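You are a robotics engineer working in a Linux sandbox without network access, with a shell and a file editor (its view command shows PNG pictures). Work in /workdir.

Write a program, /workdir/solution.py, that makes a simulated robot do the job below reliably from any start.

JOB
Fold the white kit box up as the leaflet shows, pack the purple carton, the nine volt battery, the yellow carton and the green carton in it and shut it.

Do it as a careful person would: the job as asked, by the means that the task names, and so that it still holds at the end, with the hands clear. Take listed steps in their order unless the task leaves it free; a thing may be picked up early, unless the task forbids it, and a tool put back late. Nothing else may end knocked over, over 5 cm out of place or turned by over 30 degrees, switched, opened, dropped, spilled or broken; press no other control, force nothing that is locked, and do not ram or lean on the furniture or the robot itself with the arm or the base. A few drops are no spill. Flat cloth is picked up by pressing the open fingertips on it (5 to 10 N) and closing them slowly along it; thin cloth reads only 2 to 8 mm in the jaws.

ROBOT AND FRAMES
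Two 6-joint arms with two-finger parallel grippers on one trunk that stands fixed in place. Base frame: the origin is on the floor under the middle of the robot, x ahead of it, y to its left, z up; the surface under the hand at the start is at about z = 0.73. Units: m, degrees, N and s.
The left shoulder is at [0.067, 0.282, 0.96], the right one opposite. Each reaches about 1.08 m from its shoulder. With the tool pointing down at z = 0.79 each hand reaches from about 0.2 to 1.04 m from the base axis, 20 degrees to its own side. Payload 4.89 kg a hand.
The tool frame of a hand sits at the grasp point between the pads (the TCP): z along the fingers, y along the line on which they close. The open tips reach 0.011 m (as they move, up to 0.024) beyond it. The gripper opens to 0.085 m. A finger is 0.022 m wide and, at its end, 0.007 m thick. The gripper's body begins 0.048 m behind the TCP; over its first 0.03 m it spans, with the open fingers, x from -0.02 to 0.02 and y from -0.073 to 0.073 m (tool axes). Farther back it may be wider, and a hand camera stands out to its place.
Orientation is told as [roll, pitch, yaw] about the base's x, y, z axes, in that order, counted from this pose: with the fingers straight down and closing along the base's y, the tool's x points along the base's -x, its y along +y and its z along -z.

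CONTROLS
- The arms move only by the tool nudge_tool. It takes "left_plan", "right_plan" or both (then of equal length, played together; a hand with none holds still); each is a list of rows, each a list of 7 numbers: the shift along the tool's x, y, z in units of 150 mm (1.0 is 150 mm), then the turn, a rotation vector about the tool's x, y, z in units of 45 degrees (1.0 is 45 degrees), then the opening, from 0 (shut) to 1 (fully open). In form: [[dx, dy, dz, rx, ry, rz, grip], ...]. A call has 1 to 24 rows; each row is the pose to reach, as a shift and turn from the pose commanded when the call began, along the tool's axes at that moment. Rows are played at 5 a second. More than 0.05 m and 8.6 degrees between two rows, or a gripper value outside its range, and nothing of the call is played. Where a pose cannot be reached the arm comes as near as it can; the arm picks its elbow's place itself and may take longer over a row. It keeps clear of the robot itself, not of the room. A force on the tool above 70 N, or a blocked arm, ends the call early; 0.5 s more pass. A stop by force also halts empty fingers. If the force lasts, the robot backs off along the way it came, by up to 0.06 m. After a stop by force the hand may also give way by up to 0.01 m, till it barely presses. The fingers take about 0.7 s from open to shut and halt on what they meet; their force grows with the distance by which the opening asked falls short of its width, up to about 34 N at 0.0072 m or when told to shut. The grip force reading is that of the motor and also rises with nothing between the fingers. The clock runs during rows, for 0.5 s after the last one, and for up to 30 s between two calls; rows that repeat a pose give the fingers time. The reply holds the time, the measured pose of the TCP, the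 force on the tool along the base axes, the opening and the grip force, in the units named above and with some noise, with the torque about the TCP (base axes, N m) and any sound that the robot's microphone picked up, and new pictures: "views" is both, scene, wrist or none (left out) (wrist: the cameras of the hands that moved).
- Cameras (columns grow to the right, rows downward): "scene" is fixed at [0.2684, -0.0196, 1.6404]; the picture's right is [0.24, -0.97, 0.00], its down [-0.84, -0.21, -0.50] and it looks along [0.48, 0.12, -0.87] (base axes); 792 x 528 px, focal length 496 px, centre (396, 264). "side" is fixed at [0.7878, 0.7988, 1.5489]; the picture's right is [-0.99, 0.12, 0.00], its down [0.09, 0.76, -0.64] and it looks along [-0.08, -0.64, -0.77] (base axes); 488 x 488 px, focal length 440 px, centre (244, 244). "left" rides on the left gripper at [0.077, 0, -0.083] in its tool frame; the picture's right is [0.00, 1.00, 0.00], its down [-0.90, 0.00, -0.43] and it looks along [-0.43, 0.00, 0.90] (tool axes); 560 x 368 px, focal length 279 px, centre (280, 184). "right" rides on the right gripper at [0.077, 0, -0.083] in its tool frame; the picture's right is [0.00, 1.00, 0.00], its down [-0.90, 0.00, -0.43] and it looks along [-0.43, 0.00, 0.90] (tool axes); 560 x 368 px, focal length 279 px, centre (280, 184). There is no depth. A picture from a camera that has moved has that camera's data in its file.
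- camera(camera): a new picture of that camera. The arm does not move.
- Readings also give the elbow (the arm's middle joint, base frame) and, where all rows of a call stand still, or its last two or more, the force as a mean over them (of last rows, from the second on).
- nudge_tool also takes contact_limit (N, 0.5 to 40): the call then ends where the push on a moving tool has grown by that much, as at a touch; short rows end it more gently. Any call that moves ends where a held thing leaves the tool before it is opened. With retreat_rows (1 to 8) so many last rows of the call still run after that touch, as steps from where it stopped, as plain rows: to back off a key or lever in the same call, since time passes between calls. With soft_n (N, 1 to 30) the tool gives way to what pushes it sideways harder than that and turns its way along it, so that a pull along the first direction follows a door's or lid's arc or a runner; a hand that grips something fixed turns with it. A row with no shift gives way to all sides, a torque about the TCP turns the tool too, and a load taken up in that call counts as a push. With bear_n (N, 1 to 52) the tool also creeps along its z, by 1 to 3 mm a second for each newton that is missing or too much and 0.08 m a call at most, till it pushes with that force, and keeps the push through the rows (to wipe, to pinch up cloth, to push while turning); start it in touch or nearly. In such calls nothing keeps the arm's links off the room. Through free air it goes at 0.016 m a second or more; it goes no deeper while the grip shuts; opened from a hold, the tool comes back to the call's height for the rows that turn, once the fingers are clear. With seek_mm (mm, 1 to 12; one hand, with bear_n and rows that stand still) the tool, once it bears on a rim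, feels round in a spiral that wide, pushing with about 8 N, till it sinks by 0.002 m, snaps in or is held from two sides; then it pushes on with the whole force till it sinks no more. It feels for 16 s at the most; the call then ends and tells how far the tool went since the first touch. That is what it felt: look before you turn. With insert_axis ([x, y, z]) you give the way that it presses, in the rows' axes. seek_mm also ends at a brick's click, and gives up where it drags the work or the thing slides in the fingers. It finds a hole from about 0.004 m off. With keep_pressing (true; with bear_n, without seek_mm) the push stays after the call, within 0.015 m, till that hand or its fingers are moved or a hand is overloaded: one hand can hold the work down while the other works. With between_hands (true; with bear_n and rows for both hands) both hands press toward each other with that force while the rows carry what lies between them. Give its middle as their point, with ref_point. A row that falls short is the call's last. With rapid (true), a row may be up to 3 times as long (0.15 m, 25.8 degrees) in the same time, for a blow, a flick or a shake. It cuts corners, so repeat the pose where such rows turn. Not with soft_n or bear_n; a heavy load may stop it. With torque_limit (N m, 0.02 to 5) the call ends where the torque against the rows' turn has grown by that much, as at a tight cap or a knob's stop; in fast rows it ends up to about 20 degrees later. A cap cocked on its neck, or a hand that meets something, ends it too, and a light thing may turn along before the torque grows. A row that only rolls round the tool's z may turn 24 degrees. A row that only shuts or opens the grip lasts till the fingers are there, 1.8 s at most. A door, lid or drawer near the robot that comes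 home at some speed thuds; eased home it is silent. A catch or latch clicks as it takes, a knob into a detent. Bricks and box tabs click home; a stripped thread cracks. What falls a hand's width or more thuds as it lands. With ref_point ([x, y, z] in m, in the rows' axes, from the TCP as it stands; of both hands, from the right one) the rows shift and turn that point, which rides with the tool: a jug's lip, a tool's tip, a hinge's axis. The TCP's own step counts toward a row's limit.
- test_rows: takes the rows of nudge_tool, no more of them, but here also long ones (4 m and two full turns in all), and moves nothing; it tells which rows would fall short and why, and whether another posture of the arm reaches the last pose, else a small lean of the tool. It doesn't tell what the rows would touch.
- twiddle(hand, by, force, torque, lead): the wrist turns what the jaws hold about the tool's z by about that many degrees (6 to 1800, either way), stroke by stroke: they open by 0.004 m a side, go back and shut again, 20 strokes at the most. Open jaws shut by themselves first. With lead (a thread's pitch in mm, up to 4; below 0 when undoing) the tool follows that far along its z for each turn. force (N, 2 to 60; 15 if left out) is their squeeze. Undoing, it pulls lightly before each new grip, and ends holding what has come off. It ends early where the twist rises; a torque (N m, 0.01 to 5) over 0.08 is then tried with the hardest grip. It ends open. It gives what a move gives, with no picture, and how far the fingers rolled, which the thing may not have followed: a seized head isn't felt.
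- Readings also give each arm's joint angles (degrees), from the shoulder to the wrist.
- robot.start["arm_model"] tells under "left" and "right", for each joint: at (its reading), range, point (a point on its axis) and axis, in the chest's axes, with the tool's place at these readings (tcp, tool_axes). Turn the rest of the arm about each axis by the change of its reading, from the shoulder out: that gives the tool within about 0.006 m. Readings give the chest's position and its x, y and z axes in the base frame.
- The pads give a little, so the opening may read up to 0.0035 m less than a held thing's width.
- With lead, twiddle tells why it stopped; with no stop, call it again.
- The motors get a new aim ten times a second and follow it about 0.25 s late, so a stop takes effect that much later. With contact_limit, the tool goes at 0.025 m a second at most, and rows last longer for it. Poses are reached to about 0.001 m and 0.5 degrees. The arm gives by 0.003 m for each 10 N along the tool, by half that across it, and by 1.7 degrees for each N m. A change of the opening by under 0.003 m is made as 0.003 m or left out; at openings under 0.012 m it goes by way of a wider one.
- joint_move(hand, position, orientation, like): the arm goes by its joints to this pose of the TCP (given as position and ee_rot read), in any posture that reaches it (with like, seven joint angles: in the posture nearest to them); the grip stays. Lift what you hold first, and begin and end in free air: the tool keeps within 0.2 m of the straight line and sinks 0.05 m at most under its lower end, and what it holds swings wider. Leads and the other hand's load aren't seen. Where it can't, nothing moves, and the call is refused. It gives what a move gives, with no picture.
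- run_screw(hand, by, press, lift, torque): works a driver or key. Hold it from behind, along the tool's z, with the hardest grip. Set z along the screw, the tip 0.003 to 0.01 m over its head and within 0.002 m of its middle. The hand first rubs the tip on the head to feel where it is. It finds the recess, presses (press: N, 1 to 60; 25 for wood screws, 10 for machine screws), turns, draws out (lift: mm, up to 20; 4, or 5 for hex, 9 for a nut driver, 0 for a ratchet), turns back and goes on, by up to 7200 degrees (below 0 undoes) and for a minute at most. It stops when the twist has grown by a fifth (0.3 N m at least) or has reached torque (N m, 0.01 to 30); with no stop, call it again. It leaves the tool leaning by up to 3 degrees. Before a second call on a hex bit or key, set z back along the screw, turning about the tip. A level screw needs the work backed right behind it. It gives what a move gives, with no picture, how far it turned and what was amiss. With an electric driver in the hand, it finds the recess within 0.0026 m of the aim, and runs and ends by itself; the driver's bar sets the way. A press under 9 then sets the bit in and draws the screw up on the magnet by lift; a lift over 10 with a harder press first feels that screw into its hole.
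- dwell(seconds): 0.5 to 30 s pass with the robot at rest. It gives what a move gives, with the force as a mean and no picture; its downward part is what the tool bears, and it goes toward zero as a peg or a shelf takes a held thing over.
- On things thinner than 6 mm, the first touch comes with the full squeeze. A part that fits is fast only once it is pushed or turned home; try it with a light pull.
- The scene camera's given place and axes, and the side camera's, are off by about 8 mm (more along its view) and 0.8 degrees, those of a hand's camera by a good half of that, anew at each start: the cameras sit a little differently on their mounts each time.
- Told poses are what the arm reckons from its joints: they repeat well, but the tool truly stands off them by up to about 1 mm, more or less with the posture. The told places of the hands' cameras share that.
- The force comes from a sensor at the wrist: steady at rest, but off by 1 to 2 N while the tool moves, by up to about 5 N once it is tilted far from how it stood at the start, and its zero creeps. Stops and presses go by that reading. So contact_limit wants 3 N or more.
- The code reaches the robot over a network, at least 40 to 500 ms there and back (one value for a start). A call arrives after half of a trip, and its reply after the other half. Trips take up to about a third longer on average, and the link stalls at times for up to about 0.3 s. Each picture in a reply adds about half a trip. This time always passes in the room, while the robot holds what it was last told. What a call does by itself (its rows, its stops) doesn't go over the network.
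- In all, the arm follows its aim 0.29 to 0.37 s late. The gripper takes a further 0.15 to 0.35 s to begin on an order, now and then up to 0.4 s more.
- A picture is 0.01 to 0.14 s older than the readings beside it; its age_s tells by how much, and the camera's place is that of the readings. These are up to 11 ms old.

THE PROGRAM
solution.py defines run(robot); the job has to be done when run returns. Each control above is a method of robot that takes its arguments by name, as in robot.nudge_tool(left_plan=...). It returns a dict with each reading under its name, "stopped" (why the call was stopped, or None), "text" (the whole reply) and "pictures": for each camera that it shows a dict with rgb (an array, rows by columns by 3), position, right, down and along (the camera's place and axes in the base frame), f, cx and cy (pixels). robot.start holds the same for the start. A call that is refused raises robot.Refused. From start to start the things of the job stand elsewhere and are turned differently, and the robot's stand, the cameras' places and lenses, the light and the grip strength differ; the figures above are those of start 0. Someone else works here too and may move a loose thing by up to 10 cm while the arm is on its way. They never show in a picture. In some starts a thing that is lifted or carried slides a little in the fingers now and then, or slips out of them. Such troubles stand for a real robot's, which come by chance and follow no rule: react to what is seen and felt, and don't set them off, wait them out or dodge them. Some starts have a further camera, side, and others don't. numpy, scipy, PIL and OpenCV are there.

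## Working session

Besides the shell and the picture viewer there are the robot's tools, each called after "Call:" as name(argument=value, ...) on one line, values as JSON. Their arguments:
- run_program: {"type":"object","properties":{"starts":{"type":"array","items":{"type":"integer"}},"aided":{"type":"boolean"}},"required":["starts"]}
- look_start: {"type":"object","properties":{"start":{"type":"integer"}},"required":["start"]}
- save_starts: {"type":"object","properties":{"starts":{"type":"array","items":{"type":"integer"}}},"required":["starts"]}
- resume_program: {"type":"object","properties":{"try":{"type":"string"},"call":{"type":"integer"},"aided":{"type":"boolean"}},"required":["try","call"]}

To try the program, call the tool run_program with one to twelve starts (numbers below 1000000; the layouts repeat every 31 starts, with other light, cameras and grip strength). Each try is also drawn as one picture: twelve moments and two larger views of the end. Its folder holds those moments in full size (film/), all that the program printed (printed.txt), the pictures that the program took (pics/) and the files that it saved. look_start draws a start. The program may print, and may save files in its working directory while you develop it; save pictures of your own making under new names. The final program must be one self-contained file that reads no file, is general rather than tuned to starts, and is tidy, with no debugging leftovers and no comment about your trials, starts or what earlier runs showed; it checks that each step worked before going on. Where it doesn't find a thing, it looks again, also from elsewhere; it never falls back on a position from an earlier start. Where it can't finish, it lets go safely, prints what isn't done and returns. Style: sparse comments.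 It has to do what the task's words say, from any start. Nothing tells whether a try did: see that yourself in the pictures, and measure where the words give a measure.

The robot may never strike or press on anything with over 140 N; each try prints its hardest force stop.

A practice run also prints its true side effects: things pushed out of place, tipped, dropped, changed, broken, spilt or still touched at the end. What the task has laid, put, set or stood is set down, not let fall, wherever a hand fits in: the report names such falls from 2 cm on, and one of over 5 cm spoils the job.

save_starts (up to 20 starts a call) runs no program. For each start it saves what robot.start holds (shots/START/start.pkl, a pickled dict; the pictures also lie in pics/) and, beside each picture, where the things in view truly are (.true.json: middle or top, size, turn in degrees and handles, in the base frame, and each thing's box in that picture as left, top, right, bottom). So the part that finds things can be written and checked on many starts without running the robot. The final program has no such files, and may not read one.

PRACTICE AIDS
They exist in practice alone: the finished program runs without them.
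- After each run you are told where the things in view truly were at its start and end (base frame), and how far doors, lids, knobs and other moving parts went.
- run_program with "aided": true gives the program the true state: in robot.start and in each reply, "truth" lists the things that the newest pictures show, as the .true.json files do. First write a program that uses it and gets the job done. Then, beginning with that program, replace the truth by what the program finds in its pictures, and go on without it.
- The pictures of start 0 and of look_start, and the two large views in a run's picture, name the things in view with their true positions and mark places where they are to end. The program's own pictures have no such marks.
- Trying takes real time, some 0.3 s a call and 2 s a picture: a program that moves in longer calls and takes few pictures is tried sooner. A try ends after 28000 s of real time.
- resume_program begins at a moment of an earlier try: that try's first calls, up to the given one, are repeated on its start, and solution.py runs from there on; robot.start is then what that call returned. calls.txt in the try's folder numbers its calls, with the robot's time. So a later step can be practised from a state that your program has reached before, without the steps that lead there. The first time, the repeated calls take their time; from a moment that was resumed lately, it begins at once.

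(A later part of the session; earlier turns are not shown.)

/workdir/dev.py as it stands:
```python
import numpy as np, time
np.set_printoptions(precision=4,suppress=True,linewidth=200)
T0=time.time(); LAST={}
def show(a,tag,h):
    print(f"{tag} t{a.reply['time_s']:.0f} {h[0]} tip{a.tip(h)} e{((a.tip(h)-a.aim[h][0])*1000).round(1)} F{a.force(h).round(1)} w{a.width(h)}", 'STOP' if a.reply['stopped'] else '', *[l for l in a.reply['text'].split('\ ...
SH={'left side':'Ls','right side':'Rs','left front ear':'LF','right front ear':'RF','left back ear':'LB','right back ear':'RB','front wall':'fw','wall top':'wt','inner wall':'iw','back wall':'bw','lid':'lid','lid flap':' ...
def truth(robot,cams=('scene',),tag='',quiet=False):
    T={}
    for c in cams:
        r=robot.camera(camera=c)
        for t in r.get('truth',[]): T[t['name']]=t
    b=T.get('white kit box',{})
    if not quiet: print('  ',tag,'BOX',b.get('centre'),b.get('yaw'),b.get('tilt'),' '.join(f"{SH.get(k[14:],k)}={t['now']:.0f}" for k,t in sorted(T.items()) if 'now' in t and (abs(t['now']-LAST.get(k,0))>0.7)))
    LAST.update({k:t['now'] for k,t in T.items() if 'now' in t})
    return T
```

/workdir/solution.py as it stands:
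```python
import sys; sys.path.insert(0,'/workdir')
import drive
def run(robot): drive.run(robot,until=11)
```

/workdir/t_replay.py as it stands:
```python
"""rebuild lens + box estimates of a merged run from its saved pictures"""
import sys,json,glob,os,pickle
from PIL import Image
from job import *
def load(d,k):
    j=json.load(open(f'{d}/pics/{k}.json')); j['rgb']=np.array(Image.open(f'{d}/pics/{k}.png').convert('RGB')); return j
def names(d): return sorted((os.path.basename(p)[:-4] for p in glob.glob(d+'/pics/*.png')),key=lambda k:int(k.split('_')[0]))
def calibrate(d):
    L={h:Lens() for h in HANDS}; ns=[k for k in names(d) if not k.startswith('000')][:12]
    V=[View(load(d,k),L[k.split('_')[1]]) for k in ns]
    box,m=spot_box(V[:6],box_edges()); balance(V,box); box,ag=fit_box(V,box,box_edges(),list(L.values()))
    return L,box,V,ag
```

```bash
cd /workdir && ls && cat build.py && wc -l motion.py sight.py job.py && cat job.py
```

```text
__pycache__
build.py
clear.py
dev.py
drive.py
dry.py
ed.py
fake.py
fold.py
job.py
kin.py
lib0.py
mont.py
motion.py
pics
res.py
runs
shots
sight.py
sol_v1.py
sol_v2.py
solution.py
start0
t_ear.py
t_item.py
t_latch.py
t_loc.py
t_pin.py
t_pull.py
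t_replay.py
t_roll.py
t_shut.py
t_sight.py
t_table.py
topv.py
vw.py
import re
head='''"""Folds a kit box from its flat blank, packs four things in it and shuts it.

Only the wrist cameras are used. The blank is slid to the table's edge, so that a finger gets under its near side;
one hand holds it down while the other overfolds each panel far enough for it to spring back to about upright.
"""
import re
from collections import namedtuple
from itertools import combinations, product

import cv2
import numpy as np
from scipy.optimize import least_squares, minimize
from scipy.spatial.transform import Rotation
'''
body=[re.sub(r'(?m)^(import|from) .*\n','',open(f).read()).strip('\n') for f in ('motion.py','sight.py','job.py')]
open('solution.py','w').write(head+'\n'+'\n\n\n'.join(body)+'\n')
  177 motion.py
  422 sight.py
  850 job.py
 1449 total
from sight import *

OVERHANG = 0.061  # from the table's edge to the middle of the box while it is folded
WORK = np.array([(-0.14, -0.19), (-0.02, -0.26), (0.02, -0.26), (0.04, -0.19), (0.135, -0.14), (0.17, -0.03),
                 (0.185, 0.2), (0.07, 0.33), (0, 0.355), (-0.14, 0.33)])
SWEPT = mirrored([(0.09, -0.19), (0.125, -0.17), (0.14, -0.12), (0.145, 0.16), (0.125, 0.265), (0.07, 0.325)])
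SURVEY = [(0.62, 0.24, 1.03, 5), (0.86, 0.30, 1.02, -5), (0.72, 0.42, 1.0, 0)]
FURTHER = [(0.68, 0.16, 1.03, 0), (0.86, 0.44, 1.0, -10), (0.55, 0.38, 1.0, 0), (0.84, 0.19, 1.02, -12)]

# For each fold: which hand works, where and how it leans; then where the other holds, its camera side, lean and opening.
Stage = namedtuple("Stage", "worker point lean spot camera_side tilt opening")
STAGES = {
    "far side": Stage("front", (0.153, -0.03), (0, 0), (-0.042, -0.03), (-1, 0), (-25, 0), 0.07),
    "near side": Stage("back", (-0.135, 0), (-40, 0), (0.03, 0), (-1, 0), (20, 0), OPEN),
    "front ears": Stage("front", (0.135, -0.1), (0, 0), (0, 0.15), (0, 1), (0, 0), 0.07),
    "back ears": Stage("back", (0.135, 0.1), (0, 0), (0, -0.15), (0, -1), (0, 0), 0.07),
    "inner crease": Stage("front", (-0.085, -0.17), (-50, 0), (0, -0.127), (0, 1), (0, -2), 0.04),
    "front wall": Stage("front", (-0.085, -0.117), (-50, 0), (0, 0.022), (0, 1), (0, 27), 0.06),
    "inner wall": Stage("front", (-0.035, -0.08), (-22, 0), (0, 0.022), (0, 1), (0, 27), 0.06),
    "far wing": Stage("back", (0.14, 0.22), (0, 0), (-0.042, 0.22), (-1, 0), (-25, 0), 0.07),
    "near wing": Stage("front", (-0.122, 0.22), (-40, 0), (0.03, 0.22), (-1, 0), (20, 0), 0.07),
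    "flap": Stage("back", (0, 0.34), (0, 0), (0, 0.18), (0, -1), (0, -20), 0.07),
    "back": Stage("back", (-0.085, 0.118), (-50, 0), (0, 0), (0, -1), (0, -15), 0.06),
}
TRAY_STAGES, LID_STAGES = list(STAGES)[:7], list(STAGES)[7:]
SLOTS = [(-0.036, 0.026), (-0.036, -0.034), (0.036, -0.03), (0.036, 0.028)]
GRIP_HEIGHT = 0.0065
Stance = namedtuple("Stance", "hand tip rot width margin")
Hold = namedtuple("Hold", "hand width pose")  # the pose is in the tool's axes, from the fingertips


def workers(box, name):
    """The hands that might work in this fold, with the reach that they leave to spare; the usual one first."""
    stage = STAGES[name]
    work = box.at(*stage.point), box.tool(lean=stage.lean)
    hold = box.at(*stage.spot), box.tool(stage.camera_side, stage.tilt)
    wrists = [tip - 0.266 * rot[:, 2] for tip, rot in (work, hold)]

    def spare(worker):
        uncrossed = SIDE[worker] * (wrists[0] - wrists[1])[1] + 0.06
        return min(reach_margin(worker, *work), reach_margin(OTHER[worker], *hold), uncrossed, 0.015)

    usual = getattr(box, stage.worker)
    return sorted(((spare(hand), hand) for hand in (usual, OTHER[usual])), key=lambda pair: -pair[0])


def strain(box, names):
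    return 0.015 - min(workers(box, name)[0][0] for name in names)


def waiting(box, hand):
    """Where a hand waits, at its end of the box and with its camera on it."""
    end, y = (-1, -0.21) if hand == box.front else (1, 0.38)
    side = unit([-0.4, end])
    rot = box.tool(side, 26 * side)
    return within_reach(hand, box.at(-0.07, y, 0.2), rot), rot, OPEN


def footprint(corners):
    return cv2.convexHull(np.float32(corners[:, :2]))


class Bench:
    """Keeps track of the box and the things on the table, and moves them."""

    def __init__(self, robot):
        self.robot, self.arms = robot, Arms(robot)
        self.lenses = {hand: Lens() for hand in HANDS}
        self.items, self.folded = make_items(), []
        self.table = self.box = self.home = self.lid_home = self.pack_home = self.carrier = None
        self.cast = {}

    def view(self, hand):
        return View(self.robot.camera(camera=hand)["pictures"][hand], self.lenses[hand], self.arms.width(hand))

    def overlook(self, x, y, z, lean):
        a = self.arms
        a.play({h: a.route(h, np.array([x, y * SIDE[h], z]), tool(-X, lean * X), OPEN, 1.0) + [()] * 3 for h in HANDS},
               step=0.045)
        a.sync(*HANDS)
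        return [self.view(hand) for hand in HANDS]

    def survey(self):
        """Finds the blank, calibrates the wrist cameras on it, and maps the table."""
        a = self.arms
        views = [view for pose in SURVEY for view in self.overlook(*pose)]
        box, match = spot_box(views, box_edges())
        for pose in FURTHER:
            if match < 0.4:
                views += self.overlook(*pose)
                box, match = spot_box(views, box_edges())
        if match < 0.4:
            raise Trouble("the flat box was not found")
        middle = np.minimum(box.at(0, 0.07), [0.8, np.inf, TABLE])
        for hand in HANDS:
            aside = a.aim[hand]
            for yaw, height in (75, 0.2), (0, 0.15), (-75, 0.2):
                ahead = heading(yaw * SIDE[hand])
                a.arrive(hand, (within_reach(hand, middle + 0.02 * ahead + height * Z, tool(-ahead)), tool(-ahead)), step=0.045)
                views.append(self.view(hand))
            a.go(hand, (np.array([0.66, 0.42 * SIDE[hand], 1.0]), DOWN), step=0.045)
        balance(views, box)
        self.box, agreement = fit_box(views, box, box_edges(), list(self.lenses.values()))
        if agreement < 0.6:
            raise Trouble("the box's outline was not clear")
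        self.table = Table(views, self.box)
        for item in self.items:
            if not self.spot(item, views, 0.65):
                self.search(item, 0.65)

    def floor(self, item):
        """The height of the level surface under the item."""
        inside = "inner wall" in self.folded and np.abs(self.box.local(item.foot)[:2]).max() < HALF_Y
        return TABLE + CARD * inside

    def spot(self, item, views, least, within=None, uprights=(2,)):
        """Takes the best sighting, if it is good enough: anywhere, or `within` a distance from where the item was."""
        floor = self.floor(item) if within else TABLE
        hits = [(match, pose) for view in views for upright in uprights
                for match, pose in item.sightings(view, not within, floor, upright)
                if match > least and self.table.inside(pose.centre) > 0
                and (not within or np.linalg.norm(pose.centre - item.pose.centre) < within)]
        if hits:
            item.pose = max(hits, key=lambda hit: hit[0])[1]
        return bool(hits)

    def search(self, item, least, uprights=(2,)):
        if not any(self.spot(item, self.overlook(*pose), least, uprights=uprights) for pose in SURVEY + FURTHER):
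            raise Trouble(f"the {item.name} was not found")

    def inspect(self, item):
        """Sees from three places how the item lies, after searching for it if it is not where it was."""
        a = self.arms
        for _ in range(3):
            hand, views = self.stance(item).hand, []
            self.rest(OTHER[hand])
            for offset in (0, 0, 0), (0.045, 0.035, 0), (0.045, -0.035, 0):
                tip = item.foot + offset
                tip[2] = max(self.headroom(tip, tip), TABLE + 0.13)
                a.arrive(hand, *self.way(hand, within_reach(hand, tip, DOWN), DOWN, OPEN))
                views.append(self.view(hand))
                self.spot(item, views[-1:], 0.45, 0.3, range(3))
            match, pose = item.lie(views, self.floor(item))
            if match > 0.78:
                item.pose = pose
                return
            self.search(item, 0.55, range(3))
        raise Trouble(f"it is not clear how the {item.name} lies")

    def still_there(self, item, view):
        return (item.flat and self.spot(item, [view], 0.82, 0.16)
                or item.matches([(view, item.patches(view))], item.pose)[0][0] > 0.68)

    def refit(self, views):
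        """The pose at which the box's edges best agree with these views, and how well they do."""
        edges = box_edges(self.folded)
        fits = [fit_box(views, self.box, edges, reaches=reaches) for reaches in ((4, 2), (12, 8, 4, 2))]
        if max(agreement for _, agreement in fits) < 0.75:
            fits.append(fit_box(views, spot_box(views, edges, self.box)[0], edges))
        return max(fits, key=lambda fit: fit[1])

    def look_in(self):
        """A view from over the tray, and from higher up once the lid has been lifted over it."""
        home = self.home
        tip = home.at(0, -0.02, 0.26) if "lid" in self.folded else home.at(0, 0.02, 0.16)
        rot = home.tool((0, -1), (-2, 19))
        hand = home.front if "back" in self.folded or reach_margin(home.front, tip, rot) > -0.03 else home.back
        self.arms.arrive(hand, *self.way(hand, within_reach(hand, tip, rot), rot, OPEN), step=0.045)
        return self.view(hand)

    def locate(self):
        self.rest(*HANDS)
        views = [self.view(hand) for hand in HANDS if "back" not in self.folded]
        if "inner wall" in self.folded:
            views.append(self.look_in())
        for pose in [None] + FURTHER:
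            box, agreement = self.refit(self.overlook(*pose) if pose else views)
            if agreement > 0.55:
                self.moved_to(box)
                self.rest(*HANDS)
                return box
        raise Trouble("the box's edges were not found")

    def moved_to(self, box):
        for item in self.items:
            if self.floor(item) > TABLE:
                item.pose = Pose(box.place(self.box.local(item.pose.centre)), item.pose.axes @ self.box.axes.T @ box.axes)
        self.box = box

    def headroom(self, start, end):
        """A height at which the fingertips pass over the box between these points."""
        x, y, _ = self.box.local(np.linspace(start, end, 12)).T
        beside = np.abs(x) < 0.21
        if "lid" in self.folded and np.any(beside & (y > -0.15) & (y < 0.37)):
            return TABLE + 0.26
        if "back" in self.folded and np.any(beside & (y > 0.1) & (y < 0.37)):
            return TABLE + 0.22
        return TABLE + (0.1 if self.folded and np.any(beside & (y > -0.22) & (y < 0.42)) else 0.05)

    def way(self, hand, tip, rot, width, extra=None):
        """A route clear of the box; a laden hand keeps as low as it can with `extra` room for its load."""
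        start, turned, _ = self.arms.aim[hand]
        height = self.headroom(start, tip)
        height = max(height, TABLE + 0.1) if extra is None else height + extra
        close = np.linalg.norm((tip - start)[:2]) < 0.04 and np.abs(rot - turned).max() < 0.3
        return self.arms.route(hand, tip, rot, width, 0 if close else height)

    def rest(self, *hands):
        ways = {hand: self.way(hand, *waiting(self.home, hand)) + [()] * 3 for hand in hands
                if np.linalg.norm(self.arms.aim[hand][0] - waiting(self.home, hand)[0]) > 0.005}
        if ways:
            self.arms.play(ways, step=0.045)
            self.arms.sync(*ways)

    def let_go(self, hand):
        a = self.arms
        a.sync(hand)
        a.arrive(hand, (a.aim[hand][0] + 0.025 * Z,), (a.aim[hand][0] + 0.1 * Z,), check=False)

    def pull(self):
        """Slides the flat box to its place with a fingertip in a corner of its outline near each end."""
        a, box, ways = self.arms, self.box, {}
        for hand, x, y, gap in (box.front, 0.0835, -0.147, (0.008, -0.005)), (box.back, 0.1005, 0.139, (0.0165, 0.007)):
            across = 1 if (self.home.at(0, y) - box.at(0, y)) @ (box.x + self.home.x) < 0.004 else -1

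            def pose(frame, lean, out=0, height=0.0):
                rot, slope = frame.tool(lean=(-lean, 0)), np.radians(lean)
                corner = frame.at(across * (x + out * gap[0] + 0.002 * np.tan(slope)), y + out * gap[1], height)
                return corner - across * PAD * rot[:, 0], rot

            def fits(lean):
                tip, rot = pose(box, lean, 1)
                return reach_margin(hand, tip, rot) > 0.008 and lookup(self.table.leaflet, tip - 0.08 * rot[:, 2]) > 0.07

            lean = next(filter(fits, range(0, 36, 5)), 35) if across > 0 else 0
            a.arrive(hand, *a.route(hand, *pose(box, lean, 1, 0.02), 0.0, TABLE + 0.08))
            a.touch(hand, -0.025 * Z)
            height = a.aim[hand][0][2] - pose(box, lean)[0][2] + 0.0005
            ways[hand] = ([pose(box, lean, 1, height)] + [pose(frame, lean, 0, height) for frame in box.way_to(self.home)]
                          + [pose(self.home, lean, 1, height), pose(self.home, lean, 1, 0.06)])
        a.play({hand: way[:-2] + [()] * 2 for hand, way in ways.items()}, step=0.008)
        self.box = self.home
        a.play({hand: way[-2:] for hand, way in ways.items()}, step=0.012)

    def tow(self):
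        """Slides the box to its place by its far wall."""
        a, box = self.arms, self.box

        def poses(hand):
            side = (0, -1 if hand == box.front else 1)
            return [(frame.at(HALF_X, 0, 0.028), frame.tool(side)) for frame in box.way_to(self.home)]

        hand = max((box.front, box.back), key=lambda hand: min(0.01, *(reach_margin(hand, *pose) for pose in poses(hand))))
        a.arrive(hand, *self.way(hand, *poses(hand)[0], 0.04))
        a.grip(hand, 0.0)
        a.go(hand, *poses(hand), step=0.008, settle=2)
        self.moved_to(self.home)
        self.release(hand, 0.04)

    def square(self):
        """Sees where the box is and, if it is not in its place at the table's edge, brings it there."""
        for _ in range(6):
            box = self.locate()
            front, middle, lid = (self.home.local(box.at(0, y)) for y in (-0.17, 0, 0.22))
            if abs(middle[0]) < 0.005 and abs(lid[0]) < 0.007 and abs(front[0]) < 0.007 and abs(middle[1]) < 0.015:
                return box
            if self.folded:
                self.tow()
            elif not self.clear_way():
                self.pull()
        raise Trouble("the box would not slide to its place")

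    def taken(self, home, lid_home):
< truncated lines 333-621 >
...a.tip(hand)) @ push
            out -= np.clip((force - felt) / 3600, 0.001, 0.004 if felt > 2 else 0.003)
        raise Trouble("the card's edge was not felt")

    def prise(self, hand, hinge, push, length, rot):
        """Presses on a flat panel's edge, takes it up by friction and eases it back, so that it stays ajar."""
        a = self.arms

        def tip(out, z):
            return hinge * [1, 1, 0] - push * (out + PAD) + z * Z

        def arc(t):
            return tip(edge - length * (1 - np.cos(t)) - (edge - out) * np.cos(t), floor + length * np.sin(t) * 0.9)

        a.arrive(hand, *a.route(hand, tip(length + 0.007, TABLE + 0.02), rot, 0.0, TABLE + 0.09))
        free = a.force(hand)
        touched = a.touch(hand, -0.026 * Z)
        floor = a.aim[hand][0][2]
        if not touched or abs(floor - TABLE) > 0.0027:
            raise Trouble("no bare table beside the card")
        out, edge = self.preload(hand, lambda out: tip(out, floor - 0.0003), length - 0.001, push, free, 22)
        a.go(hand, *[(arc(t),) for t in np.radians([4, 8, 12, 16, 20, 24, 28, 32, 32, 32, 27, 22, 17, 17])], step=0.006)
        a.go(hand, (tip(edge + 0.003, a.aim[hand][0][2] - 0.002),), (tip(edge + 0.005, floor + 0.0008),), step=0.003)
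        return floor, edge, free

    def overfold(self, hand, hinge, push, length, top, camera_side, leans):
        """Takes a raised panel on to `top` degrees, so that it springs back to about upright."""
        a = self.arms

        def pose(angle):
            t, rot = np.radians(angle), tool(camera_side, -push * np.interp(angle, [90, 150], leans))
            back = (hinge + (length - 0.0115) * (Z * np.sin(t) - push * np.cos(t))
                    - CARD / 2 * (push * np.sin(t) + Z * np.cos(t)))
            return back - rot[:, 0] * np.sign(rot[:, 0] @ push) * PAD, rot

        a.go(hand, pose(90), settle=2, step=0.006)
        loaded = a.force(hand)
        a.go(hand, *map(pose, np.linspace(90, top, int((top - 90) / 6) + 2)), settle=3, step=0.006)
        if top > 120:
            a.wait(7)
        a.go(hand, *map(pose, np.linspace(top, 75, int((top - 75) / 9) + 2)), (hinge - push * 0.055 + Z * (length + 0.01),),
             settle=3)
        self.expect_spring(hand, loaded, push)

    def fold_flat(self, hand, hinge, push, length, top, camera_side):
        a = self.arms
        floor, edge, free = self.prise(hand, hinge, push, length, tool(camera_side))

        def tip(out, z):
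            return hinge * [1, 1, 0] - push * (out + PAD) + z * Z

        _, edge = self.preload(hand, lambda out: tip(out, floor + 0.0008), edge - 0.002, push, free, 10)
        slip = length * np.cos(np.radians(15)) + 0.0005 - edge
        a.go(hand, *[(tip((length - 0.002) * np.cos(t) + 0.0015 * np.sin(t) - slip, floor + length * np.sin(t) - 0.009),)
                     for t in np.radians(np.arange(20, 75, 10))], step=0.005)
        self.overfold(hand, hinge + push * np.clip(slip, -0.003, 0.003), push, length, top, camera_side, (0, 10))

    def fold_overhanging(self, hand, hinge, push, length, top):
        a, way = self.arms, []
        for angle in range(0, 81, 10):
            t, rot = np.radians(angle), tool(-push, -push * (40 - angle * 0.22))
            corner = hinge + length * (Z * np.sin(t) - push * np.cos(t)) - CARD / 2 * (push * np.sin(t) + Z * np.cos(t))
            way.append((corner + 0.011 * rot[:, 2] + PAD * rot[:, 0], rot))
        under, rot = way[0][0] - 0.006 * Z, way[0][1]
        a.arrive(hand, *a.route(hand, under - 0.022 * push, rot, 0.0, TABLE + 0.035))
        a.go(hand, (under,), *way, step=0.006)
        self.overfold(hand, hinge, push, length, top, -push, (22, 20))

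    def turn_ear(self, hand, across, along):
        a, box = self.arms, self.box
        inward, outward = -across * box.x, along * box.y
        pivot, top = box.at(across * HALF_X, along * EAR_Y, 0.016), 165 if along > 0 else 153

        def tip(angle):
            t = np.radians(angle)
            gap = CARD / 2 + PAD * abs(np.cos(t)) + 0.007 * abs(np.sin(t))
            return pivot + 0.038 * (outward * np.cos(t) + inward * np.sin(t)) - gap * (inward * np.cos(t) - outward * np.sin(t))

        a.arrive(hand, *a.route(hand, tip(-62), box.tool(), 0.0, TABLE + 0.085))
        a.go(hand, *[(tip(t),) for t in np.linspace(-50, top, 18)], settle=2)
        a.wait(1)
        loaded = a.force(hand)
        if along > 0:
            a.wait(6)
        a.go(hand, *[(tip(t),) for t in np.linspace(top, 55, 7)], (tip(55) + 0.07 * Z,), settle=2)
        a.wait(1)
        self.expect_spring(hand, loaded, -inward, 0.3)

    def hook(self, hand, hinge, along, top):
        """Gets a finger under a panel where it overhangs the table and turns it up to `top` degrees."""
        a, box = self.arms, self.box
        rot = box.tool(lean=(-50, 0))

        def tip(angle):
            t = np.radians(angle)
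            normal = Z * np.cos(t) - along * np.sin(t)
            edge = hinge + 0.035 * (along * np.cos(t) + Z * np.sin(t)) - CARD / 2 * normal
            push = unit(box.x * np.cos(t) + np.tan(np.radians(50)) * normal)
            return (edge - push * (PAD * abs(push @ rot[:, 0]) + 0.007 * abs(push @ rot[:, 1]))
                    + min(0.011 + angle / 5000, 0.016) * rot[:, 2])

        under = tip(0) - 0.005 * Z
        a.arrive(hand, *a.route(hand, under - 0.026 * box.x, rot, 0.0, TABLE + 0.075))
        a.go(hand, (under,), *[(tip(t),) for t in np.linspace(0, top, 18)], settle=2)
        loaded = a.force(hand)
        a.wait(10 if top > 90 else 2)
        a.go(hand, *[(tip(t),) for t in np.linspace(top - 3, 0.3 * top, 7)], (tip(0.3 * top) - 0.05 * box.x,), settle=3)
        self.expect_spring(hand, loaded, unit(Z - 2 * along))

    def roll_over(self, hand, x):
        """One finger backs the front wall while the other rolls the inner wall over it; then both pinch it shut."""
        a, box = self.arms, self.box

        def pose(out, height, lean, width):
            rot = box.tool(lean=(0.4 * lean - 22, -lean))
            return box.at(x, -HALF_Y - out, height) + rot[:, 1] * np.sign(rot[:, 1] @ box.y) * width / 2, rot, width

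        a.arrive(hand, *a.route(hand, *pose(0.1, 0.025, 55, 0.04), TABLE + 0.07))
        for path in ([(0.055, 0.023, 55, 0.04), (0.04, 0.027, 55, 0.04), (0.02, 0.033, 55, 0.042), (0.001, 0.037, 55, 0.046)],
                     [(0.001, 0.035, 38, 0.048), (0.001, 0.031, 23, 0.047), (0.001, 0.027, 13, 0.039), (0.001, 0.024, 8, 0.029)],
                     [(0.001, 0.023, 4, 0.019), (0.001, 0.024, 2, 0.014)], [(-0.0032, 0.026, 0, 0.0)]):
            a.go(hand, *[pose(*point) for point in path], step=0.005, turn=4, settle=3, check=False)

    def latch(self, hand):
        """The other hand presses on the pinched wall till its tabs click home."""
        a, box, other = self.arms, self.box, OTHER[hand]
        rot, top = box.tool((0, 1), (0, 20)), box.at(0.055, -0.0775, 0.061)
        self.let_go(other)
        a.arrive(other, (top + 0.03 * Z, rot, 0.0), (top,), step=0.015)
        clicks = a.clicks
        for force, slide in (40, 0.016), (52, 0.006):
            if a.clicks == clicks:
                self.bear(other, force)
                a.shift(hand, -slide * Z, step=0.004, settle=3, check=False)
        a.grip(hand, 0.03, check=False)
        self.bear(other, 25)
        a.sync(other)
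        a.arrive(other, (top + 0.02 * Z,), (box.at(0, 0.1, 0.1),), step=0.02, check=False)
        a.grip(hand, OPEN, check=False)
        a.arrive(hand, (a.aim[hand][0] + 0.1 * Z,))

    def stowed(self, item):
        """Whether it lies in the box where the lid, its wings and its flap will clear it."""
        x, y, z = self.box.local(item.corners()).T
        return np.abs(x).max() < 0.075 and y.min() > -0.062 and y.max() < 0.08 and z.max() < 0.042

    def slots(self, items):
        """Free places for these items, with room for the fingers and near the usual ones; None if there are none."""
        box, places = self.box, []
        taken = [footprint(box.local(other.corners())) for other in self.items if other not in items and self.stowed(other)]
        for item in items:
            length, width, _ = item.size
            usual = np.array(SLOTS[self.items.index(item)]) * [SIDE[box.back], 1]
            spots = usual + np.mgrid[-0.09:0.09:0.003, -0.09:0.09:0.003].reshape(2, -1).T
            spots = spots[(np.abs(spots[:, 0]) + length / 2 < 0.071) & (np.abs(spots[:, 1] - 0.002) + width / 2 < 0.052)]
            shapes = [CORNERS[:4, :2] * size for size in ((length + 0.005, width + 0.005), (0.026, width + 0.026))]
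            spot = next((spot for spot in sorted(spots, key=lambda spot: np.linalg.norm(spot - usual))
                         if not any(cv2.intersectConvexConvex(footprint(spot + shape), other)[0]
                                    for shape in shapes for other in taken)), None)
            if spot is None:
                return None
            places.append(box.at(*spot, CARD))
            taken.append(footprint(spot + CORNERS[:4, :2] * (length, width)))
        return places

    def pack(self, item):
        for _ in range(7):
            later = [other for other in self.items if other is not item and not self.stowed(other)]
            if self.stowed(item) and self.slots(later) is not None:
                return
            box = self.square()
            places = self.slots([item] + later) or self.slots([item])
            if not places:
                break
            hold = self.take(item)
            length, _, height = np.ptp(item.corners(Pose(np.zeros(3), hold.pose.axes)), axis=0)
            if height < 0.027 and hold.width < length and self.lower(item, hold, places[0], box.tool()):
                self.leave(item, hold)
            else:
                self.put_aside(item, hold)
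        raise Trouble(f"the {item.name} would not go into its place")

    def check_contents(self):
        for item in self.items:
            self.rest(self.home.back)
            if not self.still_there(item, self.look_in()):
                self.inspect(item)
            self.pack(item)

    def shut(self):
        """The back hand lays the lid over while the front hand stops the box and then tucks the flap in."""
        a, box = self.arms, self.square()
        front, back = box.front, box.back

        def tucking(y, z, lean=0):
            rot = box.tool((0, -1), (0, -lean))
            return box.at(0, y, z) + PAD * rot[:, 0], rot, 0.07

        def behind(angle, along, ahead=0.0, tilt=38):
            wall, lid = np.radians([min(angle, 90), angle])
            rot = box.tool((0, 1), (0, tilt))
            point = box.at(0, HALF_Y + WALL * np.cos(wall) + along * np.cos(lid) + CARD / 2 * np.sin(lid) - ahead,
                           CARD / 2 + WALL * np.sin(wall) + along * np.sin(lid) - CARD / 2 * np.cos(lid))
            return point + PAD * rot[:, 0], rot, 0.07

        def on_lid(slope, along=0.052):
            return behind(180 - slope, along, 0.001, np.clip(slope - 5, 20, 38))

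        self.folded.append("lid")
        a.arrive(front, *a.route(front, *tucking(-0.097, 0.044, 35), TABLE + 0.1))
        a.go(front, tucking(-0.0835, 0.044, 35), settle=2)
        tip, rot, width = behind(35, 0.018)
        a.arrive(back, (tip + 0.2 * box.y + 0.04 * Z, rot, width), (tip + 0.16 * box.y,), (tip + 0.02 * box.y,))
        a.go(back, *[behind(angle, 0.018) for angle in np.linspace(35, 90, 12)], step=0.006, settle=2)
        a.go(back, *[on_lid(slope, np.interp(slope, [21, 60], [0.052, 0.018])) for slope in np.linspace(85, 21, 14)],
             step=0.004, settle=2)
        a.arrive(front, tucking(-0.118, 0.044, 35), tucking(-0.118, 0.076), step=0.012)
        a.go(front, tucking(-0.1, 0.076), tucking(-0.087, 0.063), tucking(-0.078, 0.058), tucking(-0.0705, 0.0555),
             step=0.004, settle=2)
        a.go(back, *map(on_lid, (19, 16, 13, 11, 9, 7, 5, 3)), step=0.002, settle=2, check=False)
        a.go(front, tucking(-0.1, 0.06), step=0.005, settle=2)
        a.go(back, on_lid(3), on_lid(0), settle=2, check=False)
        a.arrive(front, tucking(-0.1, 0.09), tucking(-0.05, 0.078, 15))
        a.go(front, tucking(-0.05, 0.049, 15), step=0.002, settle=2, contact_limit=12)
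        a.wait(5)
        a.arrive(back, (a.aim[back][0] + 0.1 * Z + 0.05 * box.y,), step=0.015, check=False)
        a.go(front, (a.aim[front][0] + 0.006 * Z,), step=0.002)
        a.go(front, (a.aim[front][0] + 0.05 * Z - 0.08 * box.y,), step=0.01)
        self.rest(back)
        above = self.look_in()
        self.rest(front)
        if not is_shut([above, self.view(front)], box):
            raise Trouble("the lid did not stay down")

    def withdraw(self):
        """Sets down what is carried and draws both hands back the way their fingers point."""
        a = self.arms
        a.sync(*HANDS)
        if self.carrier:
            a.shift(self.carrier, (TABLE - a.aim[self.carrier][0][2]) * Z, step=0.005, contact_limit=4, check=False)
            self.release(self.carrier, min(OPEN, a.width(self.carrier) + 0.012))
        for hand in sorted(HANDS, key=lambda hand: a.force(hand)[2]):
            tip, rot, _ = a.aim[hand]
            if tip[2] < TABLE + 0.1:
                a.arrive(hand, (tip - 0.03 * rot[:, 2],), (tip - 0.03 * rot[:, 2] + 0.08 * Z,), step=0.015, check=False)
            if rot[0, 2] > 0.5:  # With its wrist toward the trunk, the arm has no room to rise.
                a.arrive(hand, (None, tool(rot[:, 0] * [1, 1, 0])), check=False)

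    def stand_for_lid(self):
        self.home = self.lid_home

    def stand_for_packing(self):
        self.home = self.lid_home = self.pack_home

    def steps(self):
        yield "find the box and the things to pack", self.survey
        yield "choose where to fold", self.choose_home
        for name in STAGES:
            if name == LID_STAGES[0]:
                yield "bring the lid within reach", self.stand_for_lid
            yield f"fold the {name}", lambda name=name: self.fold(name)
        yield "slide the box wholly onto the table", self.stand_for_packing
        for item in self.items:
            yield f"pack the {item.name}", lambda item=item: self.pack(item)
        yield "check that all is inside", self.check_contents
        yield "shut the box", self.shut

    def attempt(self, name, step):
        for _ in range(3):
            try:
                step()
                return True
            except Trouble as trouble:
                print(f"Trying to {name}: {trouble}.")
            try:
                self.withdraw()
            except Trouble as trouble:
                print(f"Drawing back: {trouble}.")
        return False


def run(robot):
    job = Job(robot)
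    steps = list(job.steps())
    for done, step in enumerate(steps):
        if not job.attempt(*step):
            print("Not done: " + "; ".join(name for name, _ in steps[done:]) + ".")
            return
    print("The box is folded, packed and shut.")
```

```bash
cd /workdir && cat t_ear.py && cat drive.py
```

```text
import glob,pickle,sys
from t_replay import *
def ear(view,box,across,along):
    t,d,side=np.meshgrid(np.radians(np.arange(72,110,4)),np.linspace(0.01,0.034,9),np.linspace(-0.005,0.005,5),indexing='ij')
    colour,seen=view.colours(box.place(np.stack([across*(HALF_X-d*np.sin(t)),along*(EAR_Y+d*np.cos(t))+side,WALL+0*t],axis=-1)))
    white=np.maximum(colour[...,2]-0.6*colour[...,0],0.03)
    return np.median(seen.all(axis=2)*(1-white.min(axis=2)/white.max(axis=2)),axis=1).max()
R={}
for p in sorted(glob.glob('runs/0[56]*/views.pkl')):
    if int(p[5:8])<54: continue
    L,LOG=pickle.load(open(p,'rb'))
    for n in (2,3,4):
        k=[i for i,e in enumerate(LOG) if len(e[3])==n]
        if len(k)<2: continue
        vs={LOG[i][1]:View(LOG[i][4],L[LOG[i][1]],LOG[i][2]) for i in k[:2]}
        box=Frame(LOG[k[0]][6])
        for along in -1,1:
            for across in 1,-1:
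                v=[ear(vs[h],box,across,along) for h in (box.front,box.back)]
                R.setdefault((along,across,n>2+(along>0)),[]).append(v+[max(v)])
for k,v in sorted(R.items()):
    v=np.array(v); print(k,len(v),*np.percentile(v,[0,50,100],axis=0).T.round(2))
"""dev driver: logs truth, saves state after each step, can resume"""
import sys,pickle,time,traceback,os
import job,sight,motion
from job import *
from dev import SH
np.set_printoptions(precision=1,suppress=True,linewidth=200)
class Proxy:
    def __init__(s,r,n=0): s.r=r; s.n=n; s.T={}; s.start=r.start; s.Refused=r.Refused; s.last=r.start; s.fmax=0; s.heard=[]; s.trace=[]; s.t=0
    def __getattr__(s,k):
        f=getattr(s.r,k)
        def call(**kw):
            s.n+=1; d=f(**kw); s.last=d
            for t in d.get('truth',[]) or []: s.T[t['name']]=t
            for h in HANDS:
                if h+'_wrist_force' in d: s.fmax=max(s.fmax,np.linalg.norm(d[h+'_wrist_force']))
            for l in d['text'].split('\n'):
                if 'short' in l: s.heard.append(f'{s.n}:{l[:160]}')
                if 'heard' in l: s.heard.append(f"{s.n}:{l[6:30]}")
                if 'stopped' in l and 'changed by as much' not in l and ('left the tool' not in l or s.job.carrier): s.heard.append(f"{s.n}:{l[:70]}")
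            if 'left_position' in d and 'left_width' in d: s.trace=s.trace[-5:]+[f"    {s.n} {k[:5]} t{d['time_s']:.1f} "+' '.join(f"{h[0]}{np.round(s.job.box.local(np.array(d[h+'_position']))*1000,1) if s.job.box else ''} F{np.array(d[h+'_wrist_force'])} w{d[h+'_width']*1000:.0f}" for h in HANDS)]
            s.t=d.get('time_s',s.t)
            return d
        return call
def _latched(view,box):
    points,outward=edge_points([np.array(RIM[0])]); m=match_edges(view,box.place(points),outward@box.axes,4)
    print(f"  latched {m[2].mean():.2f} seen {m[3].mean():.2f}"); return sight.is_latched(view,box)
job.is_latched=_latched
class Dev(Job):
    LAST={}; LOG=[]
    def angles(s):
        T=s.robot.T; o=' '.join(f"{SH.get(k[14:],k)}={t['now']:.0f}" for k,t in sorted(T.items()) if 'now' in t and abs(t['now']-s.LAST.get(k,0))>1.5)
        s.LAST.update({k:t['now'] for k,t in T.items() if 'now' in t and abs(t['now']-s.LAST.get(k,0))>1.5}); return o
    def view(s,h):
        v=Job.view(s,h); s.LOG.append((s.robot.n,h,s.arms.width(h),list(s.folded),s.robot.last['pictures'][h],dict(s.robot.T),None if s.box is None else s.box.pose,None)); return v
    def refit(s,views):
        b,ag=Job.refit(s,views); t=s.robot.T.get('white kit box')
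        e=f"err{b.local(np.array(t['centre']))[:2]*1000} {wrap(b.pose[2]-90-t['yaw']):.1f}" if t else ''
        print(f"  #{s.robot.n} loc{len(views)} ag{ag:.2f} {e} off{s.home.local(b.o)[:2]*1000} {wrap(b.pose[2]-s.home.pose[2]):.1f}",s.angles())
        return b,ag
    def err(s,item):
        t=s.robot.T.get(item.name); p=item.pose
        return f"{item.name[:4]} {np.round(p.centre[:2],3).tolist()} err{(p.centre-t['centre'])*1000} {wrap(bearing(p.axes[0])-t['yaw'],180):.0f} tilt{np.degrees(np.arccos(min(1,abs(p.axes[2,2])))):.0f}/{t.get('tilt')}" if t and p else item.name[:4]
    def spot(s,item,*a,**k):
        ok=Job.spot(s,item,*a,**k); print(f"  #{s.robot.n} spot {'' if ok else 'MISS '}{s.err(item)}"); return ok
    def inspect(s,item):
        print('  INSPECT',item.name,*s.robot.heard); Job.inspect(s,item); print('  inspected',s.err(item))
    def rehearse(s,box,name,w):
        ok=Job.rehearse(s,box,name,w)
        if not ok: print('  no',box.pose[:2].round(2).tolist(),name,w,s.robot.last['text'][28:90])
        s.robot.heard.clear(); return ok
    def preload(s,*a):
        r=Job.preload(s,*a); print(f"  preload out{r[0]*1000:.1f} edge{r[1]*1000:.1f}"); return r
    def bear(s,h,f):
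        Job.bear(s,h,f)
        if f in(40,52,25): s.robot.camera(camera='scene'); print('  bear',f,s.box.local(s.arms.tip(h))*1000,s.arms.force(h),s.angles(),*s.robot.heard); s.robot.heard.clear()
    def latch(s,h):
        s.robot.camera(camera='scene'); print('  pinched',s.arms.width(h),s.angles()); Job.latch(s,h)
    def withdraw(s):
        print(*s.robot.trace,sep='\n'); print('   ',s.angles()); Job.withdraw(s)
    def hook(s,*a):
        Job.hook(s,*a); print('  hook',s.angles())
    def expect_spring(s,h,loaded,push,least=1.2):
        print(f"  spring {(s.arms.force(h)-loaded)@push:.1f} /{least}",s.arms.force(h)-loaded); Job.expect_spring(s,h,loaded,push,-9)
    def pull(s): print('  pull'); Job.pull(s)
    def tow(s): print('  tow'); Job.tow(s)
def run(robot,resume=None,until=99,keep=True,cls=Dev):
    first=0; p=Proxy(robot); j=cls(p); p.job=j; out=sys.stdout; sys.stdout=open('log.txt','w',buffering=1); k=0; ok=False
    if resume:
        first,p.n,state,aim=pickle.load(open(resume,'rb')); j.__dict__.update(state)
    steps=list(j.steps())
    try:
        for k in range(first,min(until,len(steps))):
            name,step=steps[k]; p.fmax=0
            ok=j.attempt(name,step)
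            print(f"[{k}] {name} {'ok' if ok else 'FAILED'} call {p.n} t{p.t:.0f} F{p.fmax:.0f}",*p.heard,j.angles(),flush=True); p.heard.clear()
            if k==1: print('  home',j.home.pose.round(3).tolist(),'edge',round(j.table.edge,3),'end',round(j.table.end,3),'lid',j.lid_home.pose.round(3).tolist(),''.join(h[0] for h in j.cast.values()))
            if not ok: break
            pickle.dump((k+1,p.n,{a:b for a,b in j.__dict__.items() if a not in('robot','arms')},j.arms.aim),open(f'state{k+1}.pkl','wb'))
    except Exception: print(traceback.format_exc()[-900:])
    if keep: pickle.dump((j.lenses,j.LOG),open('views.pkl','wb'))
    sys.stdout=out; print('ended at step',k,ok)
```

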